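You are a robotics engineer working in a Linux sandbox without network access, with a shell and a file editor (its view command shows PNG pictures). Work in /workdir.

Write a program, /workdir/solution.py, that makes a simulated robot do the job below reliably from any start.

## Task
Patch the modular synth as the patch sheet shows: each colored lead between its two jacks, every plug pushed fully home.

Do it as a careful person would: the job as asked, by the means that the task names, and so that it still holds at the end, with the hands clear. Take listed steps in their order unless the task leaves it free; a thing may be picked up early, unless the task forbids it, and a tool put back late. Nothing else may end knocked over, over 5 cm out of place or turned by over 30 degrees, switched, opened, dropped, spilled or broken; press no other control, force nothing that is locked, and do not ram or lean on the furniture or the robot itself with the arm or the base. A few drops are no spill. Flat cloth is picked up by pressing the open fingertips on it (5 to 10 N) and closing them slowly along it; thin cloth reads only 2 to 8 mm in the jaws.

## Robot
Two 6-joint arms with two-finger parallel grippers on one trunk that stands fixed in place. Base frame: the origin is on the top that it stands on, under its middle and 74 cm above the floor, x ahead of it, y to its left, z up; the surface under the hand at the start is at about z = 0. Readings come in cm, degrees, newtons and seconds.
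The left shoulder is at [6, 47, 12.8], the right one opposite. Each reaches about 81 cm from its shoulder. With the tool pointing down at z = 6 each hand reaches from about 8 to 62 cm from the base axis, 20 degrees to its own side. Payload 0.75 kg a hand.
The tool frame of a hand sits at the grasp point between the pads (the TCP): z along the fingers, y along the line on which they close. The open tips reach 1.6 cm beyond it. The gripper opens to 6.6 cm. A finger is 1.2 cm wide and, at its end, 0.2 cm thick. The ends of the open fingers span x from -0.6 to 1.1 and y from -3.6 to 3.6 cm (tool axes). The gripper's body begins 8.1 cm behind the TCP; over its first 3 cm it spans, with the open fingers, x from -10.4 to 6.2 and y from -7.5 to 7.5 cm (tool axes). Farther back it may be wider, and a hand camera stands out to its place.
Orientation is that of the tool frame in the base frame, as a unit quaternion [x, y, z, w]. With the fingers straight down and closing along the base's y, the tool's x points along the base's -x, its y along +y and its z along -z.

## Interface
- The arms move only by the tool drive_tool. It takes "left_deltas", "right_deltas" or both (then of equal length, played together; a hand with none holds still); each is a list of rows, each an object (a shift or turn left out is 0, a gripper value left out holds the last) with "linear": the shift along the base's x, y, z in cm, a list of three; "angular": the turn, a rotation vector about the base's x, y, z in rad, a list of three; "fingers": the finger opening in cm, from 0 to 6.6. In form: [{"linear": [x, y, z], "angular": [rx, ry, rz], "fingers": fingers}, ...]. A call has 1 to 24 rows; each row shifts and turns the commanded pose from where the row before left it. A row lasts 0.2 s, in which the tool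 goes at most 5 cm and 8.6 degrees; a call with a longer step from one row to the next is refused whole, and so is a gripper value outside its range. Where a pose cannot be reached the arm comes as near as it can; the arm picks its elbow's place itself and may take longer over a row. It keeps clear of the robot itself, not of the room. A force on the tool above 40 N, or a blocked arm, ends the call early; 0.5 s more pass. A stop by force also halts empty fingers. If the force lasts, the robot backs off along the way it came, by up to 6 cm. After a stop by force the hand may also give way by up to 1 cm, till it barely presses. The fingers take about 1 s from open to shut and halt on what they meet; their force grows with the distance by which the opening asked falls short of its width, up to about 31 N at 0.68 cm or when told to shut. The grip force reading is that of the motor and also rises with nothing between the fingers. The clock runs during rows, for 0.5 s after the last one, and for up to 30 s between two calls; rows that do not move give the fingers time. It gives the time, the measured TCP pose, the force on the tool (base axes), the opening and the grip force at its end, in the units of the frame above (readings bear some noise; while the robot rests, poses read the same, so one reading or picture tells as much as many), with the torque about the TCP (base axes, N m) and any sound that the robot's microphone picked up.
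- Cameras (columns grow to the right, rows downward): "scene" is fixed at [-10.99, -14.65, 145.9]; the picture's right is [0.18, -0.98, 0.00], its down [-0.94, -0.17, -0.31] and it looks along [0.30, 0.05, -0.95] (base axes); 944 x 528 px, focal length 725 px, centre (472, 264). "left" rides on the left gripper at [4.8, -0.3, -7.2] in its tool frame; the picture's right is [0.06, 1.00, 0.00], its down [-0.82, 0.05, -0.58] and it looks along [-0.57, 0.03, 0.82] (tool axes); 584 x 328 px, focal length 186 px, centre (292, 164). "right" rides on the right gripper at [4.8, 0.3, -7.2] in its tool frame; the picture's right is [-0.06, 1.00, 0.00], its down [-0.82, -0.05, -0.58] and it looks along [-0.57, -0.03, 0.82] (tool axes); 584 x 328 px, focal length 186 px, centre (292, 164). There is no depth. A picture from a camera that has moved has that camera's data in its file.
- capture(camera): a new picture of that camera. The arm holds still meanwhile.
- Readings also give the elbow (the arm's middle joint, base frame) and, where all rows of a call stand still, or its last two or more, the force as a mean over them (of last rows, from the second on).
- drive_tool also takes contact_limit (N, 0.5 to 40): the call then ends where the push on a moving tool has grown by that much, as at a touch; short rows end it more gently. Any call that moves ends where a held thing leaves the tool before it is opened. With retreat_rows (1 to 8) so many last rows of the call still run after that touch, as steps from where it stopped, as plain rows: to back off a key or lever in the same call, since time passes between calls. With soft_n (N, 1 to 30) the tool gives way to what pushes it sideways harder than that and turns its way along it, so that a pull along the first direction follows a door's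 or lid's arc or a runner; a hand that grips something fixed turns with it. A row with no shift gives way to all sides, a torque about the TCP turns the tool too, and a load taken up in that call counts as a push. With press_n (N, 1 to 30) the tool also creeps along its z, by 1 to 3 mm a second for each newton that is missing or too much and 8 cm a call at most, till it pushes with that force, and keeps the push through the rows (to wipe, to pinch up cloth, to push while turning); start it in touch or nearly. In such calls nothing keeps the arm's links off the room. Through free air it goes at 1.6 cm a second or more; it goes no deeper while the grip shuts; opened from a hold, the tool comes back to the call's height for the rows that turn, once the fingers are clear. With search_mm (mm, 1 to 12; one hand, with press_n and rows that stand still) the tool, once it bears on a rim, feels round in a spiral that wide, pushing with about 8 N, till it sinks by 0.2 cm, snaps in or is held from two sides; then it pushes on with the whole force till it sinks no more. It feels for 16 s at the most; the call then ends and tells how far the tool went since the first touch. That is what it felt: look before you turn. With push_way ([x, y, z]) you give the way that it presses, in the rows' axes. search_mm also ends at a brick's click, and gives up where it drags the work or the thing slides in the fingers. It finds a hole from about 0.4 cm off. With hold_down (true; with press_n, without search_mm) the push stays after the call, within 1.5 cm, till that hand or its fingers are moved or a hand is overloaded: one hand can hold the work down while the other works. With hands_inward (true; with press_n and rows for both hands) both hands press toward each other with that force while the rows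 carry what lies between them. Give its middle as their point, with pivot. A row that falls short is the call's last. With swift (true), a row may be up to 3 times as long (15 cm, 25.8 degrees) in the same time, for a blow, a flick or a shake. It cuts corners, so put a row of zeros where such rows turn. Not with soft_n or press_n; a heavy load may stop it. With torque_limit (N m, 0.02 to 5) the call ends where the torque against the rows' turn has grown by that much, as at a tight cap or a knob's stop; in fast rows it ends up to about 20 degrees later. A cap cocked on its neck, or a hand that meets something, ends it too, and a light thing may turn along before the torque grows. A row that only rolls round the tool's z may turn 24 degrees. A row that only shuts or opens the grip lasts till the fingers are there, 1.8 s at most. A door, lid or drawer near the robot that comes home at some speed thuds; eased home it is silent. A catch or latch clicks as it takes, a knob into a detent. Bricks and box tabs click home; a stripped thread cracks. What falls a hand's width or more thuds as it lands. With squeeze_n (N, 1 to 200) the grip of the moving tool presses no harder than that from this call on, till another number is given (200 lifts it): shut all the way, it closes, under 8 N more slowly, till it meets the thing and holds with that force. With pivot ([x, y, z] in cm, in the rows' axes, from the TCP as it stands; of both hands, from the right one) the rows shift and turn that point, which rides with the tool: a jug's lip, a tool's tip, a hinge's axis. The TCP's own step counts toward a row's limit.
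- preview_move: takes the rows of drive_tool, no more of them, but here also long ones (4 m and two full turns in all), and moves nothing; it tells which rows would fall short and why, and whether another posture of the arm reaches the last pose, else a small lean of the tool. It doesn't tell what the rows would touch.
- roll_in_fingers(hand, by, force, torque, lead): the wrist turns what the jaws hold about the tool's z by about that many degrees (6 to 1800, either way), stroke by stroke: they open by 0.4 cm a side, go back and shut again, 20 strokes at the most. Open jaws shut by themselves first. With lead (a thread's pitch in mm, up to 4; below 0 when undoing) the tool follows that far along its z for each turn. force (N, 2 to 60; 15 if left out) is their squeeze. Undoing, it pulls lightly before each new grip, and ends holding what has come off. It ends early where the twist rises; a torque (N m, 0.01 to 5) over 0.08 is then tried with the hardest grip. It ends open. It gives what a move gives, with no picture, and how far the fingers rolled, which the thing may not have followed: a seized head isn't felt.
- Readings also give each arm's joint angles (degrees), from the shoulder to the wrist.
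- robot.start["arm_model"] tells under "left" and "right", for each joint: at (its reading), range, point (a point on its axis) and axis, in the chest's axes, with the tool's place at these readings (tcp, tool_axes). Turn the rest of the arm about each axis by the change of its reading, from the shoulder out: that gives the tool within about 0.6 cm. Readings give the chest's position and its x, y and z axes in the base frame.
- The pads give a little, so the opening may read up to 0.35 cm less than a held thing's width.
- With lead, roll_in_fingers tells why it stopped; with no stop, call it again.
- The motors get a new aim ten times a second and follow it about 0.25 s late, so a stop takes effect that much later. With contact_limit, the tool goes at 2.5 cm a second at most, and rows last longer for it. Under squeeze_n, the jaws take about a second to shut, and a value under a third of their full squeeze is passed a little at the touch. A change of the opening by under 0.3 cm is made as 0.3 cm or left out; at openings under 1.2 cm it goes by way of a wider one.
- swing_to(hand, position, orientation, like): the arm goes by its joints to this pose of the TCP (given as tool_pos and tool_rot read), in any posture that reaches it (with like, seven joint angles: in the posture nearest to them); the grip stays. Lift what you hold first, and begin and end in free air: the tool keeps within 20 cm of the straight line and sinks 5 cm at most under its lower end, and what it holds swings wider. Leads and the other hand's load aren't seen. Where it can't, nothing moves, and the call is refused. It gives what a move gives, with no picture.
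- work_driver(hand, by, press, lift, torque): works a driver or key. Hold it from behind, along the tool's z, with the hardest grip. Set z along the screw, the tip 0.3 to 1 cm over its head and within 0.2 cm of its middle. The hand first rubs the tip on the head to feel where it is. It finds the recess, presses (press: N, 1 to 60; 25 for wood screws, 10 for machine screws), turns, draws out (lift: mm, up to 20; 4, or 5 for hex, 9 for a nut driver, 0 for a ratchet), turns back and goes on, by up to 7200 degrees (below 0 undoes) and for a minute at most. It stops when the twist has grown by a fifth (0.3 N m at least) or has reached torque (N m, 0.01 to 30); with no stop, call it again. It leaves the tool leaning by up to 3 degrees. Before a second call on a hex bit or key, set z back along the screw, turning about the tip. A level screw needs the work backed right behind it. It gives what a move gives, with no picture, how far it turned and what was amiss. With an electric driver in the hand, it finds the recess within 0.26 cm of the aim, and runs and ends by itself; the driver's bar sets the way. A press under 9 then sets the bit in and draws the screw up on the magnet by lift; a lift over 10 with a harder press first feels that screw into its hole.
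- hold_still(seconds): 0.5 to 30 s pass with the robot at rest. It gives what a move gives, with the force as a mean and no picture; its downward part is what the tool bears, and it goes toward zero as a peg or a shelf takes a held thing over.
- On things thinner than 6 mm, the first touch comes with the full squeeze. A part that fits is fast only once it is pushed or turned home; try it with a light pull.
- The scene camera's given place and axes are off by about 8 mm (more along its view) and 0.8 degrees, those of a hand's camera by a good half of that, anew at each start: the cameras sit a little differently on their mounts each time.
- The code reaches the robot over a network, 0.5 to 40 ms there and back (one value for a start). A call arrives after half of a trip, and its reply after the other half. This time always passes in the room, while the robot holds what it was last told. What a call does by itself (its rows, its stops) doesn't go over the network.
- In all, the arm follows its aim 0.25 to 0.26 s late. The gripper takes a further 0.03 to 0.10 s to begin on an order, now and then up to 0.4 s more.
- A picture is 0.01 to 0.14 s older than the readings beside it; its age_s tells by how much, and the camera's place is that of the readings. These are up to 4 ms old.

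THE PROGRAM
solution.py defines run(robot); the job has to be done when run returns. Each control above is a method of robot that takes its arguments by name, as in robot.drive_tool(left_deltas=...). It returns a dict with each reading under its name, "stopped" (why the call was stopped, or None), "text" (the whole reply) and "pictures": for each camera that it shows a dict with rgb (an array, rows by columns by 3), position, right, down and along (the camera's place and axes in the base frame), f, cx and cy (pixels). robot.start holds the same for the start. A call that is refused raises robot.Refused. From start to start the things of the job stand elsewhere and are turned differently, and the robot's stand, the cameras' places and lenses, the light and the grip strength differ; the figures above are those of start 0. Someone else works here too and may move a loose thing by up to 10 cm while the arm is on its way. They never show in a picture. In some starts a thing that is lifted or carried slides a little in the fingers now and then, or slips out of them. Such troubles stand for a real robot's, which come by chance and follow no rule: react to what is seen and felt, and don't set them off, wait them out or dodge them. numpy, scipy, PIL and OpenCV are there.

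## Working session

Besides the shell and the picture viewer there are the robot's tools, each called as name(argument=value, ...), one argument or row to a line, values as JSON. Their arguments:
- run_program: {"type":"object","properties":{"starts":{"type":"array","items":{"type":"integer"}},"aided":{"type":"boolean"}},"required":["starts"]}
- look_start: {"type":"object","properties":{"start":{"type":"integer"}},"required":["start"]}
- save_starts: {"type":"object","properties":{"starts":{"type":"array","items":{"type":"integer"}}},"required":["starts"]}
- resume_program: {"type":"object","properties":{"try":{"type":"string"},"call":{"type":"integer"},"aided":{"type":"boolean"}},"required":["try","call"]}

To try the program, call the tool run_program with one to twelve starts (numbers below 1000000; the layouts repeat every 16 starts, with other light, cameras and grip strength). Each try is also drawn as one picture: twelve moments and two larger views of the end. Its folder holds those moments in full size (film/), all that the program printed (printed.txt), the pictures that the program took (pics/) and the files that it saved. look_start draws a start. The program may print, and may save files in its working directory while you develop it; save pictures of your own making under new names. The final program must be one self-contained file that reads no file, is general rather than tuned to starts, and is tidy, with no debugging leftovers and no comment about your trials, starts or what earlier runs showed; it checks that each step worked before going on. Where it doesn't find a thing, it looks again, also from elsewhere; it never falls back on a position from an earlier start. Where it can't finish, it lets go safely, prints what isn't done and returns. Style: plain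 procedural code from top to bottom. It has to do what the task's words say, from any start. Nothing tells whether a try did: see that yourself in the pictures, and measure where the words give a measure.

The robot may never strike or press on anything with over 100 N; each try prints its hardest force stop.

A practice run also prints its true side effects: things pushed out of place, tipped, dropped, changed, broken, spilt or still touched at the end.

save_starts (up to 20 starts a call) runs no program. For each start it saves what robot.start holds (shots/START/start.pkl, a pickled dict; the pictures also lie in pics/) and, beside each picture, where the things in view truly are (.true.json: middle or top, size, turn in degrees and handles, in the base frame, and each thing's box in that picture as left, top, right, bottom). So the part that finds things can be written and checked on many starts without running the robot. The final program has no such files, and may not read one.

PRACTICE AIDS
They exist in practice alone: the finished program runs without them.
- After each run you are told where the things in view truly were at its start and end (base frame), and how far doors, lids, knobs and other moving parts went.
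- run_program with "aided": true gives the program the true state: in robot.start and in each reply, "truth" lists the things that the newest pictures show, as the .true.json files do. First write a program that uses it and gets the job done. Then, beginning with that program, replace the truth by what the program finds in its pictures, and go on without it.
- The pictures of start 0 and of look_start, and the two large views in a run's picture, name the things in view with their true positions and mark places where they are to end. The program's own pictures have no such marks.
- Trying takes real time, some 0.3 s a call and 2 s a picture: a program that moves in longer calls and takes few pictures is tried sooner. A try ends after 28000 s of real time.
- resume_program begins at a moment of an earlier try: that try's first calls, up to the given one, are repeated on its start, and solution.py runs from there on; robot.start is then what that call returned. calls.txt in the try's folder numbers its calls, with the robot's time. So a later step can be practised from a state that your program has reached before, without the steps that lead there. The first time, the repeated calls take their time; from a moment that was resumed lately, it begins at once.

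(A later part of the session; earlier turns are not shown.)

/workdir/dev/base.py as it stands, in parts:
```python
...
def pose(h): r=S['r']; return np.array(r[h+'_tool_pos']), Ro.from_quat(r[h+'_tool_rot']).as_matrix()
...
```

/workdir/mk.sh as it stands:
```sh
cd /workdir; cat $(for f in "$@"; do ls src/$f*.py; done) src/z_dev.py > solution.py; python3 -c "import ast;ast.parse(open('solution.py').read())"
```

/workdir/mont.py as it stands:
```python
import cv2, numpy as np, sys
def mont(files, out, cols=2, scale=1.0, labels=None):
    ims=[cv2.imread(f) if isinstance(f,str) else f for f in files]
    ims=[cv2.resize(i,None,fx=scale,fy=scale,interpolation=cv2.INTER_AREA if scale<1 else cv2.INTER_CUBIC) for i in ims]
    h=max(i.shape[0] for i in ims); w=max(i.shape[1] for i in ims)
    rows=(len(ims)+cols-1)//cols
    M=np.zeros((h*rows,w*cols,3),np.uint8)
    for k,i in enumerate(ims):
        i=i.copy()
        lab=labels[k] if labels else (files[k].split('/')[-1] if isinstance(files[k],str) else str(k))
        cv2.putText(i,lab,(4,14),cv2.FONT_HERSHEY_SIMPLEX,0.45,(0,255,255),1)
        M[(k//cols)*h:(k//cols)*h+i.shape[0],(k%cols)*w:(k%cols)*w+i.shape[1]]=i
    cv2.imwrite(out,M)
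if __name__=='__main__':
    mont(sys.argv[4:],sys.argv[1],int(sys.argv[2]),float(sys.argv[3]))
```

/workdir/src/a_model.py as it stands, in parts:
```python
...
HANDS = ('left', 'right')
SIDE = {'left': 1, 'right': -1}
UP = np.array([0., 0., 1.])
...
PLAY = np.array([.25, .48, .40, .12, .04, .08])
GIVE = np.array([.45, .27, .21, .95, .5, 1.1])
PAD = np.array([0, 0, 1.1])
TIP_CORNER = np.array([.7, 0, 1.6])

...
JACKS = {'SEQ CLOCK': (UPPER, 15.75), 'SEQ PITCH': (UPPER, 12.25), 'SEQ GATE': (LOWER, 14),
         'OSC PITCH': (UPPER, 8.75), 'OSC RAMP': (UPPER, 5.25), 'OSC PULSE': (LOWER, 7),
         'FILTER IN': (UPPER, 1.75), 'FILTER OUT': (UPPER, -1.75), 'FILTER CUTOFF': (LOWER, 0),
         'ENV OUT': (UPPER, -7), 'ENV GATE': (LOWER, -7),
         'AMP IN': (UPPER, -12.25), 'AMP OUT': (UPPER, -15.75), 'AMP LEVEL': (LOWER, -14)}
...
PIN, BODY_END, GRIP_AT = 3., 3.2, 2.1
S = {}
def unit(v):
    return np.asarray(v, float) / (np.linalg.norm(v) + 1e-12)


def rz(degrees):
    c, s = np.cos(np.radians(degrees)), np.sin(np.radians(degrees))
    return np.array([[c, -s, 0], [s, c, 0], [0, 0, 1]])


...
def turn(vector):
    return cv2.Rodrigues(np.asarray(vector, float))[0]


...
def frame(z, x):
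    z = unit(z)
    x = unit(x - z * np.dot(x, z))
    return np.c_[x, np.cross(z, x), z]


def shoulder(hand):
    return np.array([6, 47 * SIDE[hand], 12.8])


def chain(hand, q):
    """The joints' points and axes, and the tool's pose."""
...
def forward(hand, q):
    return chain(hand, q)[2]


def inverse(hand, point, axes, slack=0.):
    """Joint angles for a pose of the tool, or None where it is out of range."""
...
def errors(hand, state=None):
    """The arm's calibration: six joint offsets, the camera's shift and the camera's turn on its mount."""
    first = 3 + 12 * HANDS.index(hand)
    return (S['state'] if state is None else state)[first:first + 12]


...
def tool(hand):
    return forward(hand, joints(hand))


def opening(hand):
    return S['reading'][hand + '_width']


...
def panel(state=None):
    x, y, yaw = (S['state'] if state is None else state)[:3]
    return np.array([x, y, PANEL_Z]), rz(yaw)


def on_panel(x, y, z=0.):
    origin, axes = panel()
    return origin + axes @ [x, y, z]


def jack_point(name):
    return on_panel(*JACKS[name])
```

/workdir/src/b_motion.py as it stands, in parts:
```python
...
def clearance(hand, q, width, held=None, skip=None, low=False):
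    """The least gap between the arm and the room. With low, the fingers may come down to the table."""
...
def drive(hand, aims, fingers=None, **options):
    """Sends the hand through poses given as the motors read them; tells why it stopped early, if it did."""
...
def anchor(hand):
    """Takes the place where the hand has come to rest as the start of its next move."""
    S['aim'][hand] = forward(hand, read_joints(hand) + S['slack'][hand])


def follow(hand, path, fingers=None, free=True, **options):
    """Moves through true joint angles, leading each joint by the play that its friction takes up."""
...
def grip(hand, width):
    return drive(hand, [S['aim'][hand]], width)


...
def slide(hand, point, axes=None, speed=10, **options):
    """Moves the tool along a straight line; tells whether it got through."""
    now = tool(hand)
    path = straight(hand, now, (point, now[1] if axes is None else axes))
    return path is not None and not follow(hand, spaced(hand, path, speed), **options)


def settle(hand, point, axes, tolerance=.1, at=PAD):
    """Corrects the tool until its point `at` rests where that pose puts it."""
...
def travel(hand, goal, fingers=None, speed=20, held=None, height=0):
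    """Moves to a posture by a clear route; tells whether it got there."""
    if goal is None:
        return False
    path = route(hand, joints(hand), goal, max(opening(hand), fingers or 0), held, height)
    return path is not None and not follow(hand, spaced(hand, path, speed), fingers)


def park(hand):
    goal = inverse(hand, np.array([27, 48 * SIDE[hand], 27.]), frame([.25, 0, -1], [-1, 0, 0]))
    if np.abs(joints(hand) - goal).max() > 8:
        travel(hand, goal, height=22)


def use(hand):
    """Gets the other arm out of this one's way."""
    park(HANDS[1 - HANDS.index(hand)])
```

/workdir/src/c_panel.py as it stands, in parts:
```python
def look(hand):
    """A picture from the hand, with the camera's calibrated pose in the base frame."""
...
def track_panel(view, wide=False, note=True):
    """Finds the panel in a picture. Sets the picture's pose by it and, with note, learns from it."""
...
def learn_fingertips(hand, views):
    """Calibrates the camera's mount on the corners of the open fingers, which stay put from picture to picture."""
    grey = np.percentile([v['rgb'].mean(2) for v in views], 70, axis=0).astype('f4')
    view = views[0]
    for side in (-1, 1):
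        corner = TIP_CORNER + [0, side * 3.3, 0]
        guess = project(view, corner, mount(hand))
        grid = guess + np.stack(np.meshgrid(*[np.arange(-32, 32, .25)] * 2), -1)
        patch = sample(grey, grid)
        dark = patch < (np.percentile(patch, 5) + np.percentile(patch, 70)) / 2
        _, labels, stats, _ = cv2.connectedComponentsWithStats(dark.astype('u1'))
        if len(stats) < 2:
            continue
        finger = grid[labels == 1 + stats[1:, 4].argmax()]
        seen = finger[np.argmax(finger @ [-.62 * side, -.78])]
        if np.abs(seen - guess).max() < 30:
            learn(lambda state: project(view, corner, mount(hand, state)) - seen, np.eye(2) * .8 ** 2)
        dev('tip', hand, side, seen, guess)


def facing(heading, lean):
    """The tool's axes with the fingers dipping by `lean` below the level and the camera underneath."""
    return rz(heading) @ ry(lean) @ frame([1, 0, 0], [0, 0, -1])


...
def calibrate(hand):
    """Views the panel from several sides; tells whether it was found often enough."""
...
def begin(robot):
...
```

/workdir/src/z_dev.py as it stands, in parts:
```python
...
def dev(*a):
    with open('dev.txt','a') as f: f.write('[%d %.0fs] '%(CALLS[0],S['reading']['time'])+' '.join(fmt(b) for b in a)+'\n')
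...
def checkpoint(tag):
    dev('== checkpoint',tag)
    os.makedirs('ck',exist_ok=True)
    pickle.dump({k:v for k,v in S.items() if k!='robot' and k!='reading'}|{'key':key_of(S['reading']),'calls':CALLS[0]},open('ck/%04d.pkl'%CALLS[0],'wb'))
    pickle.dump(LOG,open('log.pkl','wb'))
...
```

run_program(
  starts=[0,3,5,14],
  aided=true,
)

```text
start 0: the program ran to its end; ended at 45 s after 31 calls; force stops 0; side effects: none; picture: runs/012_start0/film.png
truly, at the start (base frame, cm): yellow patch lead middle [40.0, 25.9, 0.8]; yellow plug middle [38.0, 38.7, 0.7], turned -180.0 degrees; yellow plug middle [42.1, 38.7, 0.7], turned 179.0 degrees; green patch lead middle [35.7, -48.3, 0.4]; green plug middle [23.8, -53.6, 0.7], turned -75.0 degrees; green plug middle [22.7, -49.7, 0.7], turned -74.0 degrees; red patch lead middle [36.3, -43.0, 0.6]; red plug middle [23.4, -45.4, 0.7], turned -90.0 degrees; red plug middle [23.4, -40.6, 0.7], turned -99.0 degrees; blue patch lead middle [29.9, 24.5, 0.6]; blue plug middle [30.5, 37.5, 0.7], turned 168.0 degrees; blue plug middle [34.7, 36.6, 0.7], turned 164.0 degrees; orange patch lead middle [43.9, 23.8, 0.5]; orange plug middle [46.5, 36.6, 0.7], turned 158.0 degrees; orange plug middle [50.5, 35.0, 0.7], turned 155.0 degrees; modular synth middle [31.3, -9.3, 3.8], turned -100.0 degrees
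truly, at the end (base frame, cm): yellow patch lead middle [40.0, 25.9, 0.8]; yellow plug middle [38.0, 38.7, 0.7], turned -180.0 degrees; yellow plug middle [42.1, 38.7, 0.7], turned 179.0 degrees; green patch lead middle [35.7, -48.3, 0.4]; green plug middle [23.8, -53.6, 0.7], turned -75.0 degrees; green plug middle [22.7, -49.7, 0.7], turned -74.0 degrees; red patch lead middle [36.3, -43.0, 0.6]; red plug middle [23.4, -45.4, 0.7], turned -90.0 degrees; red plug middle [23.4, -40.6, 0.7], turned -99.0 degrees; blue patch lead middle [29.9, 24.5, 0.6]; blue plug middle [30.5, 37.5, 0.7], turned 168.0 degrees; blue plug middle [34.7, 36.6, 0.7], turned 164.0 degrees; orange patch lead middle [43.9, 23.8, 0.5]; orange plug middle [46.5, 36.6, 0.7], turned 158.0 degrees; orange plug middle [50.5, 35.0, 0.7], turned 155.0 degrees
left True [ 31.09  -9.28 -10.06]
right True [31.81 -9.   -9.42]

start 3: the program ran to its end; ended at 45 s after 29 calls; force stops 0; side effects: none; picture: runs/012_start3/film.png
truly, at the start (base frame, cm): yellow patch lead middle [39.2, 40.9, 0.7]; yellow plug middle [37.8, 53.7, 0.7], turned 180.0 degrees; yellow plug middle [41.9, 53.7, 0.7], turned 178.0 degrees; green patch lead middle [36.8, -37.5, 0.6]; green plug middle [23.8, -38.0, 0.7], turned -97.0 degrees; green plug middle [24.3, -33.7, 0.7], turned -101.0 degrees; red patch lead middle [38.4, -26.7, 0.6]; red plug middle [25.3, -26.9, 0.7], turned -99.0 degrees; red plug middle [25.9, -22.6, 0.7], turned -103.0 degrees; blue patch lead middle [30.5, 41.2, 0.6]; blue plug middle [27.8, 54.0, 0.7], turned -177.0 degrees; blue plug middle [32.1, 54.2, 0.7], turned 179.0 degrees; orange patch lead middle [41.5, 40.4, 0.7]; orange plug middle [46.2, 52.6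, 0.7], turned 147.0 degrees; orange plug middle [49.8, 50.4, 0.7], turned 148.0 degrees; modular synth middle [33.5, 8.1, 3.8], turned -86.0 degrees
truly, at the end (base frame, cm): yellow patch lead middle [39.2, 40.9, 0.7]; yellow plug middle [37.8, 53.7, 0.7], turned 180.0 degrees; yellow plug middle [41.9, 53.7, 0.7], turned 178.0 degrees; green patch lead middle [36.8, -37.5, 0.6]; green plug middle [23.8, -38.0, 0.7], turned -97.0 degrees; green plug middle [24.3, -33.7, 0.7], turned -101.0 degrees; red patch lead middle [38.4, -26.7, 0.6]; red plug middle [25.3, -26.9, 0.7], turned -99.0 degrees; red plug middle [25.9, -22.6, 0.7], turned -103.0 degrees; blue patch lead middle [30.5, 41.2, 0.6]; blue plug middle [27.8, 54.0, 0.7], turned -177.0 degrees; blue plug middle [32.1, 54.2, 0.7], turned 179.0 degrees; orange patch lead middle [41.5, 40.4, 0.7]; orange plug middle [46.2, 52.6, 0.7], turned 147.0 degrees; orange plug middle [49.8, 50.4, 0.7], turned 148.0 degrees
left True [33.3   8.51  4.22]
right True [33.16  8.32  4.04]

start 5: the program ran to its end; ended at 52 s after 35 calls; force stops 0; side effects: none; picture: runs/012_start5/film.png
truly, at the start (base frame, cm): yellow patch lead middle [40.1, 25.9, 0.6]; yellow plug middle [38.0, 38.7, 0.7], turned 180.0 degrees; yellow plug middle [42.2, 38.8, 0.7], turned 176.0 degrees; green patch lead middle [36.8, -49.3, 0.6]; green plug middle [24.3, -53.1, 0.7], turned -82.0 degrees; green plug middle [23.7, -49.0, 0.7], turned -86.0 degrees; red patch lead middle [36.3, -42.0, 0.5]; red plug middle [23.3, -40.4, 0.7], turned -108.0 degrees; red plug middle [24.6, -36.2, 0.7], turned -112.0 degrees; blue patch lead middle [30.9, 27.6, 0.6]; blue plug middle [24.6, 39.0, 0.7], turned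 -160.0 degrees; blue plug middle [28.7, 40.5, 0.7], turned -165.0 degrees; orange patch lead middle [47.3, 24.7, 0.6]; orange plug middle [47.6, 37.7, 0.7], turned 169.0 degrees; orange plug middle [51.8, 37.0, 0.7], turned 165.0 degrees; modular synth middle [30.2, -6.3, 3.8], turned -106.0 degrees
truly, at the end (base frame, cm): yellow patch lead middle [40.1, 25.9, 0.6]; yellow plug middle [38.0, 38.7, 0.7], turned 180.0 degrees; yellow plug middle [42.2, 38.8, 0.7], turned 176.0 degrees; green patch lead middle [36.8, -49.3, 0.6]; green plug middle [24.3, -53.1, 0.7], turned -82.0 degrees; green plug middle [23.7, -49.0, 0.7], turned -86.0 degrees; red patch lead middle [36.3, -42.0, 0.5]; red plug middle [23.3, -40.4, 0.7], turned -108.0 degrees; red plug middle [24.6, -36.2, 0.7], turned -112.0 degrees; blue patch lead middle [30.9, 27.6, 0.6]; blue plug middle [24.6, 39.0, 0.7], turned -160.0 degrees; blue plug middle [28.7, 40.5, 0.7], turned -165.0 degrees; orange patch lead middle [47.3, 24.7, 0.6]; orange plug middle [51.8, 37.0, 0.7], turned 165.0 degrees
left True [ 29.68  -6.55 -16.78]
right True [ 30.13  -6.24 -16.46]

start 14: the program ran to its end; ended at 51 s after 35 calls; force stops 0; side effects: none; picture: runs/012_start14/film.png
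truly, at the start (base frame, cm): yellow patch lead middle [40.2, 30.9, 0.6]; yellow plug middle [38.0, 43.7, 0.7], turned 180.0 degrees; yellow plug middle [42.4, 43.8, 0.7], turned 176.0 degrees; green patch lead middle [36.0, -49.9, 0.6]; green plug middle [23.1, -48.3, 0.7], turned -106.0 degrees; green plug middle [24.3, -44.2, 0.7], turned -110.0 degrees; red patch lead middle [36.2, -31.0, 0.6]; red plug middle [23.8, -35.1, 0.7], turned -81.0 degrees; red plug middle [23.1, -30.8, 0.7], turned -86.0 degrees; blue patch lead middle [29.3, 32.0, 0.6]; blue plug middle [24.9, 44.3, 0.7], turned -170.0 degrees; blue plug middle [29.2, 45.1, 0.7], turned -174.0 degrees; orange patch lead middle [49.9, 33.1, 0.6]; orange plug middle [46.7, 45.8, 0.7], turned -176.0 degrees; orange plug middle [51.1, 46.1, 0.7], turned -180.0 degrees; modular synth middle [32.8, -3.2, 3.8], turned -94.0 degrees
truly, at the end (base frame, cm): yellow patch lead middle [40.2, 30.9, 0.6]; yellow plug middle [38.0, 43.7, 0.7], turned 180.0 degrees; yellow plug middle [42.4, 43.8, 0.7], turned 176.0 degrees; green patch lead middle [36.0, -49.9, 0.6]; green plug middle [23.1, -48.3, 0.7], turned -106.0 degrees; green plug middle [24.3, -44.2, 0.7], turned -110.0 degrees; red patch lead middle [36.2, -31.0, 0.6]; red plug middle [23.8, -35.1, 0.7], turned -81.0 degrees; red plug middle [23.1, -30.8, 0.7], turned -86.0 degrees; blue patch lead middle [29.3, 32.0, 0.6]; blue plug middle [24.9, 44.3, 0.7], turned -170.0 degrees; blue plug middle [29.2, 45.1, 0.7], turned -174.0 degrees; orange patch lead middle [49.9, 33.1, 0.6]; orange plug middle [46.7, 45.8, 0.7], turned -176.0 degrees; orange plug middle [51.1, 46.1, 0.7], turned -180.0 degrees
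left True [33.   -2.61 -3.37]
right True [32.83 -2.8  -3.48]
```

```bash
cd /workdir; cat runs/012_*/dev.txt | cut -c1-330; python3 mont.py v/a.png 4 0.8 $(ls runs/012_start0/pics/*.png | grep -v /000_)
```

```text
[13 17s] tip left -1 [223.66 124.33] [225.66 124.58]
[13 17s] tip left 1 [356.76 131.27] [353.51 132.02]
[13 17s] left True [ 31.09  -9.28 -10.06] [-0.03 -0.26  0.61 -0.    0.34  0.2  -0.23  0.13  0.09  0.24  0.36  0.15] [0.89 0.43 0.99] [0.9  0.32 0.47 0.19 0.3  0.52 0.05 0.06 0.07 0.22 0.19 0.34]
[30 41s] tip right -1 [229.72 132.22] [230.47 134.22]
[30 41s] tip right 1 [360.96 124.07] [358.96 125.32]
[30 41s] right True [31.81 -9.   -9.42] [ 1.68  0.2  -0.56 -2.96 -2.21 -1.63 -0.11 -0.27 -0.   -0.15  0.18  0.09] [0.17 0.14 0.25] [0.24 0.27 0.34 0.16 0.23 0.45 0.04 0.05 0.06 0.18 0.16 0.34]
[31 44s] == checkpoint cal
[17 23s] tip left -1 [226.38 125.02] [227.38 127.27]
[17 23s] tip left 1 [364.27 132.53] [361.52 133.28]
[17 23s] left True [33.   -2.61 -3.37] [-0.   -0.02  0.69 -2.27  0.98  2.14 -0.35 -0.19  0.4   0.02  0.15  0.02] [0.78 0.44 0.96] [0.9  0.28 0.4  0.16 0.25 0.47 0.04 0.05 0.06 0.18 0.16 0.34]
[34 48s] tip right -1 [223.08 133.47] [222.33 134.97]
[34 48s] tip right 1 [358.84 125.11] [357.34 126.11]
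[34 48s] right True [32.83 -2.8  -3.48] [ 0.9   0.2  -0.43 -1.05 -0.86  1.54 -0.16  0.    0.36 -0.12 -0.21  0.15] [0.15 0.12 0.22] [0.19 0.25 0.34 0.16 0.24 0.44 0.04 0.05 0.06 0.17 0.16 0.34]
[35 51s] == checkpoint cal
[17 25s] tip left -1 [227.98 125.77] [229.48 127.52]
[17 25s] tip left 1 [356.29 131.87] [355.29 133.62]
[17 25s] left True [33.3   8.51  4.22] [ 0.01 -0.03  0.18 -1.86  1.66  0.46 -0.02 -0.03 -0.18  0.04 -0.03  0.25] [0.61 0.45 0.95] [0.9  0.28 0.35 0.16 0.22 0.46 0.04 0.05 0.06 0.17 0.16 0.35]
[28 41s] tip right -1 [213.98 135.23] [215.98 133.48]
[28 41s] tip right 1 [350.82 125.7 ] [348.07 127.7 ]
[28 41s] right True [33.16  8.32  4.04] [ 0.9   0.31 -0.2  -0.84 -0.32  1.79 -0.29  0.4   0.44 -0.2   0.54  0.41] [0.19 0.15 0.31] [0.23 0.29 0.43 0.22 0.33 0.56 0.05 0.05 0.07 0.23 0.22 0.34]
[29 45s] == checkpoint cal
[17 23s] tip left -1 [231.5  118.79] [232.5  119.79]
[17 23s] tip left 1 [359.94 124.92] [357.94 126.42]
[17 23s] left True [ 29.68  -6.55 -16.78] [-0.04 -0.25  0.32  0.9   0.66  0.82 -0.22 -0.08 -0.37  0.06 -0.24  0.25] [0.84 0.39 0.96] [0.9  0.26 0.37 0.15 0.24 0.47 0.04 0.05 0.07 0.17 0.16 0.34]
[34 48s] tip right -1 [232.74 134.97] [234.49 135.47]
[34 48s] tip right 1 [352.06 128.35] [350.06 128.6 ]
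[34 48s] right True [ 30.13  -6.24 -16.46] [-0.64 -0.74  0.74  1.92 -0.47 -4.71  0.47 -0.04 -0.79 -0.09  0.06 -0.14] [0.16 0.12 0.22] [0.2  0.26 0.35 0.17 0.24 0.46 0.05 0.06 0.07 0.18 0.16 0.36]
[35 52s] == checkpoint cal
```

View /workdir/v/a.png

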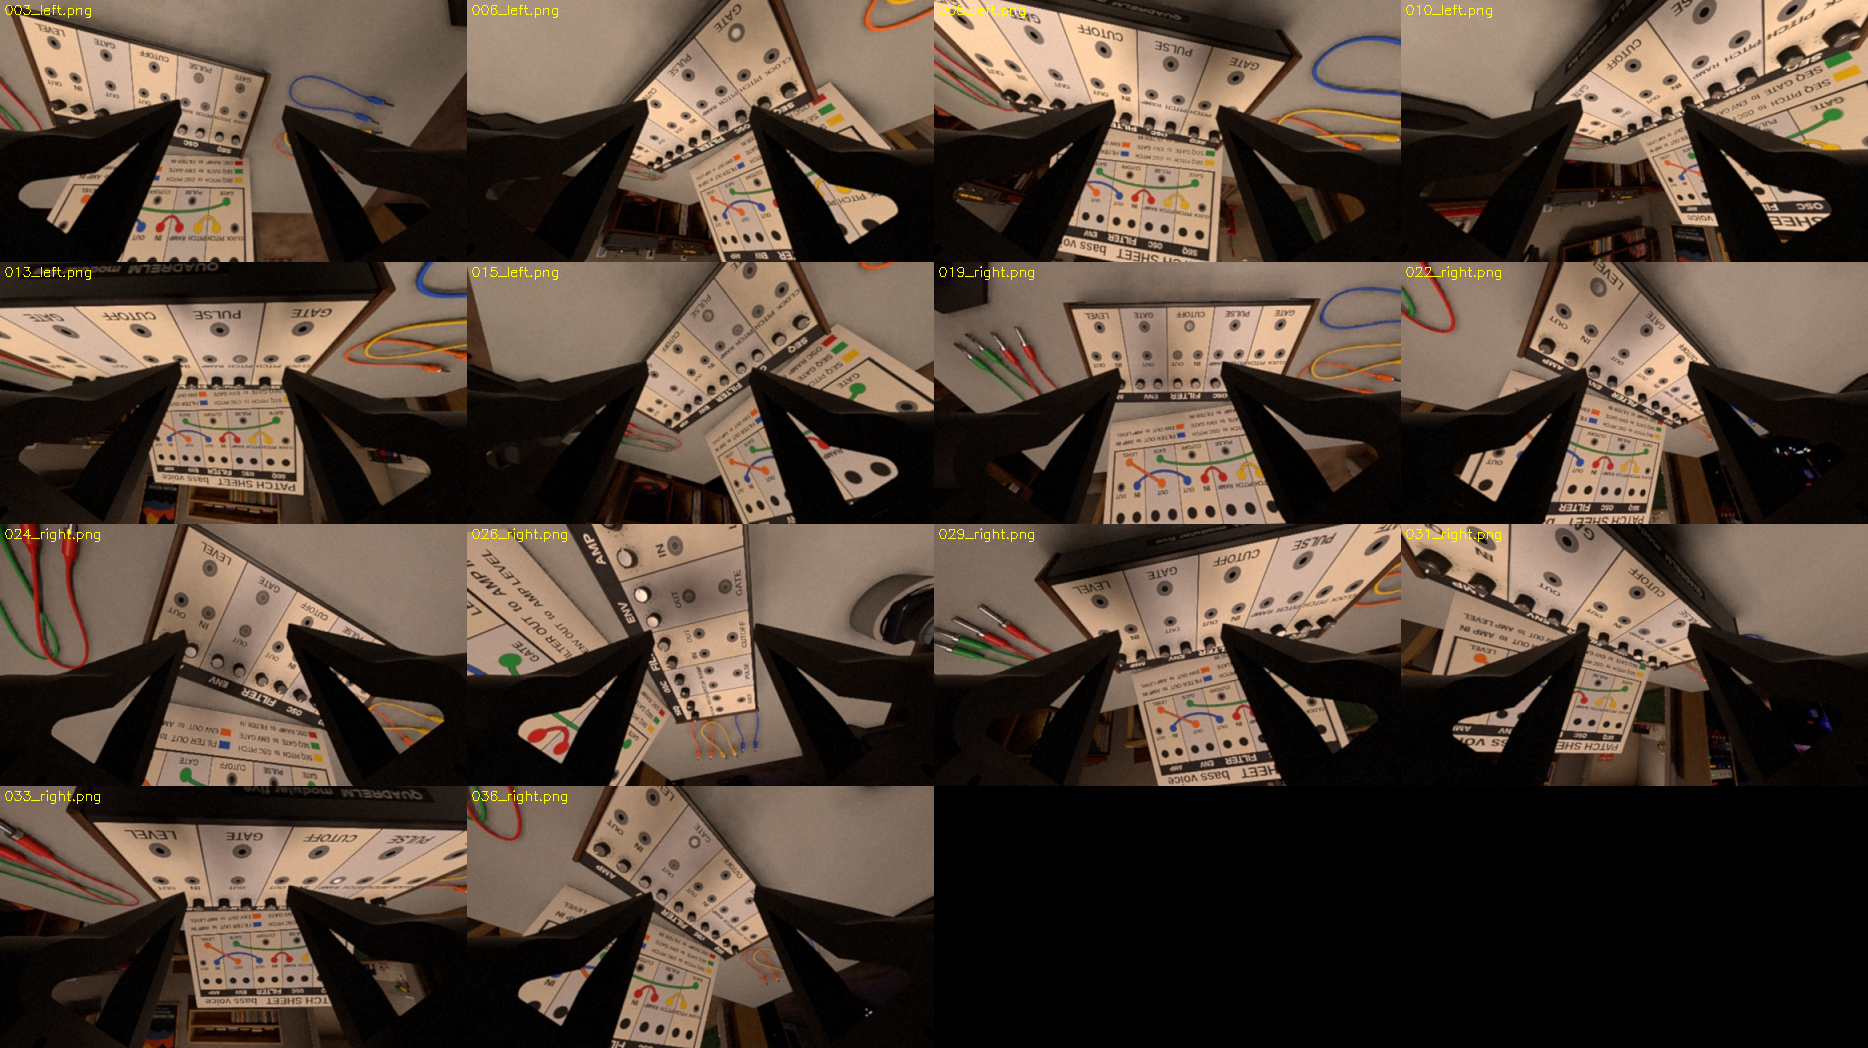

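```bash
cd /workdir; sed -i 's/TIP_CORNER = np.array(\[.7, 0, 1.6\])/TIP_CORNER = np.array([.78, 0, 1.6])/' src/a_model.py; sed -i 's/side \* 3.3, 0\]/side * 3.38, 0]/' src/c_panel.py
cat > src/f_task.py <<'EOF'


def grip_pose(plug, lean, roll=0., twist=0.):
    """The tool's pose on a plug: its wrist leans over the cord's side, so the camera sees the pin."""
    root, way = plug
    above = turn(way * np.radians(roll)) @ unit(UP - way * way[2])
    s, c = np.sin(np.radians(lean)), np.cos(np.radians(lean))
    axes = rz(twist) @ frame(s * way - c * above, c * way + s * above)
    point = root - GRIP_AT * way - axes @ PAD
    lowest = min((point + axes @ [x, 0, 1.6])[2] for x in (-.6, .7))
    if lowest < .35:
        point = point - (lowest + .05) * UP
    return point, axes


def in_tool(pose, plug):
    return pose[1].T @ (plug[0] - pose[0]), pose[1].T @ plug[1]


def in_room(pose, held):
    return pose[0] + pose[1] @ held[0], pose[1] @ held[1]


def lean_of(held):
    return np.degrees(np.arcsin(held[1][2]))


def plan_grip(hand, plug):
    """The grip with the best lean that this arm can take without touching anything: cost, lean, roll, twist."""
    options = []
    steep = plug[1][2] < -.7
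    for lean in (35, 30, 25, 20, 12, 4, -8):
        for roll in range(-180, 180, 20) if steep else (0, -15, 15):
            for twist in (0,) if steep else (0, -9, 9):
                cost = (35 - lean) + 25 * (lean < 23) + (abs(roll) * .02 if steep else abs(roll) * .7) + abs(twist)
                options.append((cost, lean, roll, twist))
    for cost, lean, roll, twist in sorted(options):
        point, axes = grip_pose(plug, lean, roll, twist)
        postures = [inverse(hand, point + z * UP, axes) for z in (0, 6)]
        if all(q is not None for q in postures) and abs(postures[0][5] - postures[1][5]) < 60:
            if clearance(hand, postures[0], 3.2, low=True) > .8:
                return cost, lean, roll, twist
    return None


def upright_pose(held, root, heading):
    """The tool's pose that stands the held plug upright with its pin's root at that point."""
    axes = frame(-UP, rz(heading)[:, 0]) @ frame(held[1], UP).T
    return root - axes @ held[0], axes


def push_pose(jack, height, heading):
    """The tool's pose with the fingers' lowest corners on the jack's axis, that high over the panel."""
    axes = facing(heading, 35)
    return jack_point(jack) + height * UP + .12 * rz(heading)[:, 0] - axes @ TIP_CORNER, axes


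def plan_heading(hand, jack, held):
    """The best way for the tool to face at a jack, with its cost; None where this arm has no way."""
    best = None
    for angle in np.arange(-80, 81, 5):
        heading = S['state'][2] + angle
        poses = [upright_pose(held, jack_point(jack) + 1.4 * UP, heading), push_pose(jack, BODY_END, heading),
                 upright_pose(held, jack_point(jack) + 7 * UP - 5 * rz(heading)[:, 0], heading)]
        postures = [inverse(hand, *pose) for pose in poses]
        if any(q is None for q in postures):
            continue
        gap = min(clearance(hand, q, 2.6, skip=jack) for q in postures)
        cost = (abs(angle + 15 * SIDE[hand]) * .3 + 12 * max(1.6 - gap, 0)
                + max(28 - postures[0][4], 0) + max(60 - postures[0][2], 0) * .5)
        if gap > .3 and (best is None or cost < best[0]):
            best = cost, heading
    return best


def holding(hand):
    return .8 < opening(hand) < 1.7


def pick(hand, colour, plug):
    """Grips a plug; gives its pose in the tool frame, or None."""
    plan = plan_grip(hand, plug)
    dev('pick', hand, colour, plug, plan)
    point, axes = grip_pose(plug, *plan[1:])
    if not travel(hand, inverse(hand, point + 6 * UP, axes), 3.2, height=16):
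        return None
    look(hand)
    plug = true_plug(colour, plug[0])
    point, axes = grip_pose(plug, *plan[1:])
    slide(hand, point + 1.6 * UP, axes, 8)
    settle(hand, point + 1.6 * UP, axes, .15)
    look(hand)
    slide(hand, point, axes, 4)
    dev('down', tool(hand)[0] - point, S['reading'][hand + '_wrist_force'])
    grip(hand, 0)
    dev('gripped', opening(hand))
    if not holding(hand):
        grip(hand, 3.2)
        slide(hand, point + 6 * UP)
        return None
    slide(hand, tool(hand)[0] + 5 * UP, speed=8)
    look(hand)
    return in_tool(tool(hand), true_plug(colour, tool(hand)[0]))


def carry(hand, held, jack, heading, first):
    ahead = rz(heading)[:, 0]
    goal = inverse(hand, *upright_pose(held, jack_point(jack) + 7 * UP - 5 * ahead, heading))
    if first:
        point, axes = tool(hand)
        lane = on_panel(-17, JACKS[jack][1] + SIDE[hand] * 10)
        lane[2] = 26
        way = -unit((lane - shoulder(hand)) * [1, 1, 0])
        via = inverse(hand, lane, grip_pose((lane, way), 35)[1])
        dev('via', via)
        travel(hand, via, speed=14, held=held, height=26)
        snap()
    return travel(hand, goal, speed=12, held=held, height=14)


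def insert(hand, colour, held, jack, heading):
    view = look(hand)
    dev('track', track_panel(view))
    point, axes = upright_pose(held, jack_point(jack) + (PIN + .6) * UP, heading)
    slide(hand, point, axes, 6)
    for _ in range(2):
        view = look(hand)
        dev('track', track_panel(view))
        held = in_tool(tool(hand), true_plug(colour, tool(hand)[0]))
        point, axes = upright_pose(held, jack_point(jack) + (PIN + .6) * UP, heading)
        miss = settle(hand, point, axes, .08, held[0] + PIN * held[1])
        dev('over', miss, held, lean_of(held))
    slide(hand, point - 1.4 * UP, axes, 2)
    tip = lambda: in_room(tool(hand), held)[0] + PIN * in_room(tool(hand), held)[1] - jack_point(jack)
    dev('tip', tip(), S['reading'][hand + '_wrist_force'])
    look(hand)
    if tip()[2] > -.45:
        drive(hand, [S['aim'][hand]] * 3, press_n=9, push_way=[0, 0, -1], search_mm=5)
        anchor(hand)
        dev('searched', tip())
    else:
        slide(hand, tool(hand)[0] - (tip()[2] + 1.9) * UP, axes, 2)
    dev('tip', tip(), S['reading'][hand + '_wrist_force'])
    look(hand)
    dev('true', true_plug(colour, jack_point(jack))[0] - jack_point(jack))
    depth = -tip()[2]
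    grip(hand, 2.6)
    anchor(hand)
    return depth


def push_home(hand, colour, jack, heading, depth):
    top = PIN - min(depth, 1.8) + BODY_END
    point, axes = push_pose(jack, top + .5, heading)
    slide(hand, point, axes, 4)
    settle(hand, point, axes, .1, TIP_CORNER)
    look(hand)
    grip(hand, .5)
    look(hand)
    height = lambda: (tool(hand)[0] + tool(hand)[1] @ TIP_CORNER - jack_point(jack))
    dev('closed', opening(hand), height())
    snapped = False
    for force in (4, 10, 14, 18, 22, 26, 30, 34):
        point, axes = push_pose(jack, height()[2] - .5 - .4 * (force == 4), heading)
        q = inverse(hand, point, axes, 2.5)
        points, turns, _ = chain(hand, q)
        torque = np.array([np.cross(point + axes @ TIP_CORNER - p, -force * UP) @ a / 100 for p, a in zip(points, turns)])
        aim = forward(hand, q - errors(hand)[:6] + GIVE * torque + PLAY * np.sign(torque))
        drive(hand, [aim] * 2)
        dev('push', force, height(), S['reading'][hand + '_wrist_force'], opening(hand))
        snapped = snapped or 'snap' in S['reading']['text']
        if height()[2] < BODY_END + .35 and force > 4:
            break
    look(hand)
    dev('true', snapped, true_plug(colour, jack_point(jack))[0] - jack_point(jack))
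    point, axes = push_pose(jack, BODY_END + 1, heading)
    follow(hand, [inverse(hand, point, axes, 2.5)] * 2)
    grip(hand, 2.6)
    slide(hand, point - 6 * rz(heading)[:, 0] + 3 * UP)
    look(hand)
    return snapped
EOF
cat > src/x2.py <<'EOF'

def snap():
    S['robot'].capture(camera='scene')

def true_plugs(colour):
    out=[]
    for t in S['truth']:
        if t['name']=='modular synth': S['tsy']=t
    sy=S['tsy']; A=rz(S['state'][2]-sy['yaw']-90)
    for t in S['truth']:
        if t['name']==colour+' plug':
            tilt=np.radians(t['tilt']); way=np.sin(tilt)*rz(t['yaw']-90)[:,0]-np.cos(tilt)*UP
            out.append((A@(np.array(t['centre'])-[*sy['centre'][:2],0])+[*S['state'][:2],0]+.1*A@way,A@way))
    return out
def true_plug(colour,near):
    p=min(true_plugs(colour),key=lambda p:np.linalg.norm(p[0]-near)); return p

ORDER=[('blue','FILTER OUT','AMP IN'),('red','OSC RAMP','FILTER IN'),('yellow','OSC PITCH','SEQ PITCH'),('orange','ENV OUT','AMP LEVEL'),('green','ENV GATE','SEQ GATE')]
def run(robot):
    begin(robot)
    S['tsy']=S.get('tsy') or [t for t in robot.start['truth'] if t['name']=='modular synth'][0]
    if not S.get('resumed'):
        for hand in HANDS:
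            use(hand); calibrate(hand)
        park('right')
    S['sheet']=(np.array([52.5,-6,13]),frame([-.94,0,.34],[0,-1,0]),(25,14))
    for colour,*jacks in ORDER[:NLEADS]:
        for k,jack in enumerate(jacks):
            if jack in S['standing']: continue
            checkpoint(jack)
            snap()
            free=[p for p in true_plugs(colour) if all(np.linalg.norm(p[0]-jack_point(j))>2 for j in jacks)]
            dev('free',free)
            if not free:
                for h in HANDS: park(h)
                snap(); free=[p for p in true_plugs(colour) if all(np.linalg.norm(p[0]-jack_point(j))>2 for j in jacks)]
            plug=min(free,key=lambda p:p[0][0]+abs(p[0][1]))
            opts=[]
            for h in HANDS:
                g=plan_grip(h,plug)
                hd=g and plan_heading(h,jack,in_tool(grip_pose(plug,*g[1:]),plug))
                dev('option',h,g,hd)
                if hd: opts.append((g[0]+hd[0],h))
            if not opts: print('no option',jack); return
            hand=min(opts)[1]; use(hand)
            held=pick(hand,colour,plug)
            if held is None: print('pick failed',jack); return
            heading=plan_heading(hand,jack,held)[1]
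            carry(hand,held,jack,heading,k==0)
            depth=insert(hand,colour,held,jack,heading)
            ok=push_home(hand,colour,jack,heading,depth)
            S['standing'][jack]=colour
            print(jack,hand,round(lean_of(held)),round(depth,2),ok)
    checkpoint('end')
    for h in HANDS: park(h)
    snap()
NLEADS=2
EOF
sh mk.sh a_ b_ c_ f_ x2
```

```text
(no output)
```

run_program(
  starts=[0,3],
  aided=true,
)

```text
start 0: the program ran to its end; ended at 195 s after 158 calls; force stops 1, the hardest at 41 N; side effects: none; picture: runs/013_start0/film.png
truly, at the start (base frame, cm): yellow patch lead middle [40.0, 25.9, 0.8]; yellow plug middle [38.0, 38.7, 0.7], turned -180.0 degrees; yellow plug middle [42.1, 38.7, 0.7], turned 179.0 degrees; green patch lead middle [35.7, -48.3, 0.4]; green plug middle [23.8, -53.6, 0.7], turned -75.0 degrees; green plug middle [22.7, -49.7, 0.7], turned -74.0 degrees; red patch lead middle [36.3, -43.0, 0.6]; red plug middle [23.4, -45.4, 0.7], turned -90.0 degrees; red plug middle [23.4, -40.6, 0.7], turned -99.0 degrees; blue patch lead middle [29.9, 24.5, 0.6]; blue plug middle [30.5, 37.5, 0.7], turned 168.0 degrees; blue plug middle [34.7, 36.6, 0.7], turned 164.0 degrees; orange patch lead middle [43.9, 23.8, 0.5]; orange plug middle [46.5, 36.6, 0.7], turned 158.0 degrees; orange plug middle [50.5, 35.0, 0.7], turned 155.0 degrees; modular synth middle [31.3, -9.3, 3.8], turned -100.0 degrees
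truly, at the end (base frame, cm): yellow patch lead middle [40.0, 25.9, 0.8]; yellow plug middle [37.8, 38.7, 0.7], turned -179.0 degrees; yellow plug middle [42.1, 38.7, 0.7], turned 179.0 degrees; green patch lead middle [35.7, -48.3, 0.4]; green plug middle [23.8, -53.6, 0.7], turned -75.0 degrees; green plug middle [22.7, -49.7, 0.7], turned -74.0 degrees; red patch lead middle [39.6, -1.1, 7.4]; red plug middle [42.7, -15.3, 0.7], turned 27.0 degrees; red plug middle [31.0, -3.9, 6.4], turned -67.0 degrees; blue patch lead middle [27.9, -19.5, 8.9]; blue plug middle [29.8, -10.8, 6.3], turned -12.0 degrees; blue plug middle [28.5, -11.1, 6.9], turned -163.0 degrees; orange patch lead middle [43.9, 23.8, 0.5]; orange plug middle [46.5, 36.6, 0.7], turned 158.0 degrees; orange plug middle [50.5, 35.0, 0.7], turned 155.0 degrees; modular synth middle [31.3, -9.3, 3.8], turned -100.0 degrees
truly, parts that move: yellow mailer tuck flap turns from 90 (shut) to 0 (open) degrees: -0 at the start, -0 to -0 on the way, -0 at the end
FILTER OUT left 35 0.9 True
AMP IN left 30 -3.89 False
OSC RAMP right 35 1.78 True
no option FILTER IN

start 3: the program crashed; ended at 95 s after 80 calls; force stops 0; side effects: modular blue lead b is still touched; picture: runs/013_start3/film.png
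truly, at the start (base frame, cm): yellow patch lead middle [39.2, 40.9, 0.7]; yellow plug middle [37.8, 53.7, 0.7], turned 180.0 degrees; yellow plug middle [41.9, 53.7, 0.7], turned 178.0 degrees; green patch lead middle [36.8, -37.5, 0.6]; green plug middle [23.8, -38.0, 0.7], turned -97.0 degrees; green plug middle [24.3, -33.7, 0.7], turned -101.0 degrees; red patch lead middle [38.4, -26.7, 0.6]; red plug middle [25.3, -26.9, 0.7], turned -99.0 degrees; red plug middle [25.9, -22.6, 0.7], turned -103.0 degrees; blue patch lead middle [30.5, 41.2, 0.6]; blue plug middle [27.8, 54.0, 0.7], turned -177.0 degrees; blue plug middle [32.1, 54.2, 0.7], turned 179.0 degrees; orange patch lead middle [41.5, 40.4, 0.7]; orange plug middle [46.2, 52.6, 0.7], turned 147.0 degrees; orange plug middle [49.8, 50.4, 0.7], turned 148.0 degrees; modular synth middle [33.5, 8.1, 3.8], turned -86.0 degrees
truly, at the end (base frame, cm): yellow patch lead middle [39.4, 40.8, 0.6]; green patch lead middle [36.8, -37.5, 0.6]; green plug middle [23.8, -38.0, 0.7], turned -97.0 degrees; green plug middle [24.3, -33.7, 0.7], turned -101.0 degrees; red patch lead middle [38.4, -26.7, 0.6]; red plug middle [25.3, -26.9, 0.7], turned -99.0 degrees; red plug middle [25.9, -22.6, 0.7], turned -103.0 degrees; blue patch lead middle [41.7, 15.2, 8.8]; blue plug middle [32.4, 6.3, 6.5], turned -25.0 degrees; blue plug middle [37.8, 32.0, 5.3], turned -135.0 degrees; orange patch lead middle [41.6, 40.4, 0.7]; orange plug middle [46.2, 52.6, 0.7], turned 148.0 degrees; orange plug middle [49.8, 50.4, 0.7], turned 147.0 degrees; modular synth middle [33.5, 8.1, 3.8], turned -86.0 degrees; patch sheet middle [57.6, 3.7, 13.3], turned -90.0 degrees
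FILTER OUT left 35 1.16 False
Traceback (most recent call last):
  File "solution.py", line 875, in run
    try: _run(robot)
         ~~~~^^^^^^^
  File "solution.py", line 825, in run
    heading=plan_heading(hand,jack,held)[1]
            ~~~~~~~~~~~~~~~~~~~~~~~~~~~~^^^
TypeError: 'NoneType' object is not subscriptable
```

```bash
cd /workdir; cat runs/013_start0/dev.txt | tail -n +7| cut -c1-250; cat runs/013_start3/dev.txt | tail -n +7 | cut -c1-250; python3 mont.py v/b.png 3 0.7 $(ls runs/013_start0/pics/*scene.png | grep -v /000_); python3 mont.py v/a.png 4 0.8 $(ls runs/013_start0/pics/*.png | grep -v scene | tail -n +17 | head -24)
```

```text
[32 45s] option left (0.00 35 0 0) (0.00 -24.38)
[32 45s] option right None None
[32 45s] pick left blue ([30.36 37.85  0.7 ] [ 0.2   0.98 -0.  ]) (0.00 35 0 0)
[37 52s] down [ 0.01 -0.01 -0.04] (0.90 -0.50 1.60)
[38 54s] gripped 1.24
[40 55s] via None
[44 61s] track True
[46 63s] track True
[48 65s] over 0.10 ([ 1.61 -0.02  2.2 ] [ 0.85 -0.05  0.53]) 32.13
[49 65s] track True
[53 68s] over 0.11 ([ 1.74 -0.01  2.16] [ 0.87 -0.1   0.48]) 28.80
[54 70s] tip [-0.04 -0.13 -0.12] (-1.90 -0.90 5.00)
[56 70s]    >> ['the left tool went since the first touch: [-0.33, 0.13, -0.7]', 'stopped in row 3 (left hand): it sank and bears again, or is held from two sides; the commanded pose is now the measured one']
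[56 74s] searched [-0.29 -0.15 -0.9 ]
[56 74s] tip [-0.29 -0.15 -0.9 ] (1.90 -0.20 0.00)
[57 74s] true [-0.33 -0.09  2.3 ]
[64 79s] closed 0.47 [0.22 0.01 5.89]
[65 80s] push 4 [0.11 0.14 5.17] (-0.60 1.80 4.40) 0.47
[66 81s] push 10 [-0.02  0.13  4.45] (0.40 -3.10 9.30) 0.48
[67 82s] push 14 [0.07 0.12 4.21] (0.30 -2.00 16.70) 0.48
[68 83s] push 18 [-0.01  0.1   3.83] (0.10 -2.70 17.60) 0.48
[69 83s]    >> ['heard: snap']
[69 84s] push 22 [-0.11  0.18  3.12] (0.70 -3.50 23.00) 0.49
[70 84s] true True [-0.01  0.01  0.  ]
[74 88s] == checkpoint AMP IN
[75 88s] free (([37.08 16.21  1.65] [-0.39  0.77 -0.5 ]))
[75 88s] option left (0.00 35 0 0) (10.92 -54.43)
[75 88s] option right None None
[75 88s] pick left blue ([37.08 16.21  1.65] [-0.39  0.77 -0.5 ]) (0.00 35 0 0)
[80 95s] down [-0.1  -0.01 -0.07] (-0.30 0.60 1.70)
[81 96s] gripped 1.24
[85 103s] track True
[87 105s] track True
[91 109s] over 0.14 ([ 1.78 -0.17  2.35] [ 0.78 -0.6   0.2 ]) 11.81
[92 109s] track True
[95 111s]    >> ['stops so far: 1, the hardest at 41 N', 'stopped in row 1 (left hand): the force on the tool passed its limit at 41 N (the readings are from after the stop); the commanded pose is now the measured one']
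[95 112s] over 3.61 ([ 1.8  -0.14  2.39] [ 0.45 -0.83 -0.33]) -19.49
[96 112s]    >> ['stops so far: 1, the hardest at 41 N']
[96 115s] tip [-1.08 -0.7   4.18] (-4.30 6.90 17.20)
[98 115s]    >> ['the left tool went since the first touch: [-0.65, -0.27, -0.19]', 'stops so far: 1, the hardest at 41 N']
[98 132s] searched [-1.93 -1.15  3.89]
[98 132s] tip [-1.93 -1.15  3.89] (-1.10 -11.90 8.50)
[99 132s] true [-2.08 -0.95  7.08]
[100 132s]    >> ['stops so far: 1, the hardest at 41 N']
[101 133s]    >> ['stops so far: 1, the hardest at 41 N']
[102 137s]    >> ['stops so far: 1, the hardest at 41 N']
[103 138s]    >> ['stops so far: 1, the hardest at 41 N']
[104 138s]    >> ['stops so far: 1, the hardest at 41 N']
[106 139s]    >> ['stops so far: 1, the hardest at 41 N']
[107 141s] closed 0.27 [-0.37 -0.41 10.99]
[108 141s]    >> ['stops so far: 1, the hardest at 41 N']
[108 142s] push 4 [-0.54 -0.03  8.77] (1.30 -3.90 1.80) 0.52
[109 142s]    >> ['stops so far: 1, the hardest at 41 N']
[109 143s] push 10 [-0.76  0.33  5.52] (0.30 1.90 2.50) 0.52
[110 143s]    >> ['stops so far: 1, the hardest at 41 N']
[110 144s] push 14 [0.44 0.25 4.83] (4.30 -7.50 14.30) 0.58
[111 144s]    >> ['stops so far: 1, the hardest at 41 N']
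[111 146s] push 18 [0.   1.21 0.24] (1.60 1.80 7.20) 0.59
[112 146s] true False [-2.9   5.21  0.7 ]
[113 146s]    >> ['stops so far: 1, the hardest at 41 N']
[114 147s]    >> ['stops so far: 1, the hardest at 41 N']
[115 148s]    >> ['stops so far: 1, the hardest at 41 N']
[116 150s] == checkpoint OSC RAMP
[117 150s] free (([ 24.02 -45.18   0.7 ] [-1.   -0.01 -0.  ]) ([ 23.97 -40.36   0.7 ] [-0.99  0.15 -0.  ]))
[117 150s] option left None None
[117 150s] option right (0.00 35 0 0) (0.00 5.60)
[118 150s]    >> ['stops so far: 1, the hardest at 41 N']
[118 155s] pick right red ([ 23.97 -40.36   0.7 ] [-0.99  0.15 -0.  ]) (0.00 35 0 0)
[119 155s]    >> ['stops so far: 1, the hardest at 41 N']
[121 158s]    >> ['stops so far: 1, the hardest at 41 N']
[123 160s]    >> ['stops so far: 1, the hardest at 41 N']
[123 161s] down [-0.01  0.04  0.02] (0.60 0.70 2.40)
[124 161s]    >> ['stops so far: 1, the hardest at 41 N']
[124 162s] gripped 1.24
[125 162s]    >> ['stops so far: 1, the hardest at 41 N']
[126 164s] via None
[128 164s]    >> ['stops so far: 1, the hardest at 41 N']
[129 169s]    >> ['stops so far: 1, the hardest at 41 N']
[130 171s] track True
[131 171s]    >> ['stops so far: 1, the hardest at 41 N']
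[132 173s] track True
[133 173s]    >> ['stops so far: 1, the hardest at 41 N']
[134 174s]    >> ['stops so far: 1, the hardest at 41 N']
[134 175s] over 0.02 ([1.34 0.08 1.94] [ 0.85 -0.02  0.52]) 31.32
[135 175s] track True
[136 175s]    >> ['stops so far: 1, the hardest at 41 N']
[137 176s]    >> ['stops so far: 1, the hardest at 41 N']
[138 176s]    >> ['stops so far: 1, the hardest at 41 N']
[138 177s] over 0.10 ([ 1.43 -0.01  1.96] [ 0.86 -0.03  0.5 ]) 30.19
[139 177s]    >> ['stops so far: 1, the hardest at 41 N']
[139 179s] tip [ 0.16 -0.1  -0.17] (-3.10 -1.60 6.20)
[141 179s]    >> ['the right tool went since the first touch: [-0.12, -0.03, -1.63]', 'stops so far: 1, the hardest at 41 N', 'stopped in row 3 (right hand): it sank and bears again, or is held from two sides; the commanded pose is now the measured o
[141 183s] searched [ 0.27 -0.02 -1.78]
[141 183s] tip [ 0.27 -0.02 -1.78] (0.20 -1.20 0.30)
[142 183s] true [-0.03 -0.08  1.3 ]
[143 183s]    >> ['stops so far: 1, the hardest at 41 N']
[144 184s]    >> ['stops so far: 1, the hardest at 41 N']
[145 186s]    >> ['stops so far: 1, the hardest at 41 N']
[146 187s]    >> ['stops so far: 1, the hardest at 41 N']
[148 188s]    >> ['stops so far: 1, the hardest at 41 N']
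[149 189s] closed 0.48 [ 0.2  -0.07  4.88]
[150 189s]    >> ['stops so far: 1, the hardest at 41 N']
[150 190s] push 4 [ 0.28 -0.1   4.4 ] (0.10 -1.20 8.60) 0.49
[151 190s]    >> ['stops so far: 1, the hardest at 41 N']
[151 191s] push 10 [ 0.25 -0.08  4.28] (0.20 -0.10 14.70) 0.49
[152 191s]    >> ['heard: snap', 'stops so far: 1, the hardest at 41 N']
[152 192s] push 14 [ 0.14 -0.14  3.36] (1.00 2.90 13.40) 0.49
[153 192s] true True [-0.03  0.02  0.1 ]
[154 192s]    >> ['stops so far: 1, the hardest at 41 N']
[155 192s]    >> ['stops so far: 1, the hardest at 41 N']
[156 193s]    >> ['stops so far: 1, the hardest at 41 N']
[157 195s] == checkpoint FILTER IN
[158 195s] free (([ 43.14 -15.     0.69] [ 0.46 -0.88 -0.14]))
[158 195s] option left None None
[158 195s] option right None None
[30 45s] option left (0.00 35 0 0) (0.00 -10.99)
[30 45s] option right None None
[30 45s] pick left blue ([27.25 54.26  0.7 ] [-0.05  1.   -0.  ]) (0.00 35 0 0)
[35 53s] down [-0.02  0.03 -0.02] (1.30 0.90 2.80)
[36 54s] gripped 1.22
[38 55s] via None
[42 62s] track True
[44 64s] track True
[47 66s] over 0.13 ([1.64 0.04 2.37] [ 0.83 -0.02  0.56]) 34.08
[48 66s] track True
[51 68s] over 0.10 ([1.7  0.01 2.32] [ 0.83 -0.03  0.55]) 33.56
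[52 70s] tip [-0.   -0.04 -0.53] (-0.80 0.00 1.40)
[54 72s] tip [-0.   -0.08 -1.16] (-3.50 1.80 7.50)
[55 72s] true [-0.03 -0.07  1.9 ]
[63 78s] closed 0.48 [ 0.1  -0.03  5.68]
[64 79s] push 4 [0.1  0.11 4.79] (-0.60 -0.40 6.60) 0.48
[65 80s] push 10 [0.12 0.03 4.28] (0.30 -1.30 12.50) 0.48
[66 81s] push 14 [0.06 0.04 3.34] (1.30 -2.00 13.60) 0.48
[67 81s] true False [-0.02  0.03  0.2 ]
[68 81s]    >> ['heard: snap']
[71 85s] == checkpoint AMP IN
[72 85s] free (([37.32 32.27  0.69] [-0.72  0.69 -0.09]))
[72 85s] option left (66.50 4 15 0) (20.04 3.92)
[72 85s] option right None None
[72 85s] pick left blue ([37.32 32.27  0.69] [-0.72  0.69 -0.09]) (66.50 4 15 0)
[77 92s] down [-0.01  0.08  0.13] (-0.30 1.20 4.70)
[78 93s] gripped 1.26
```

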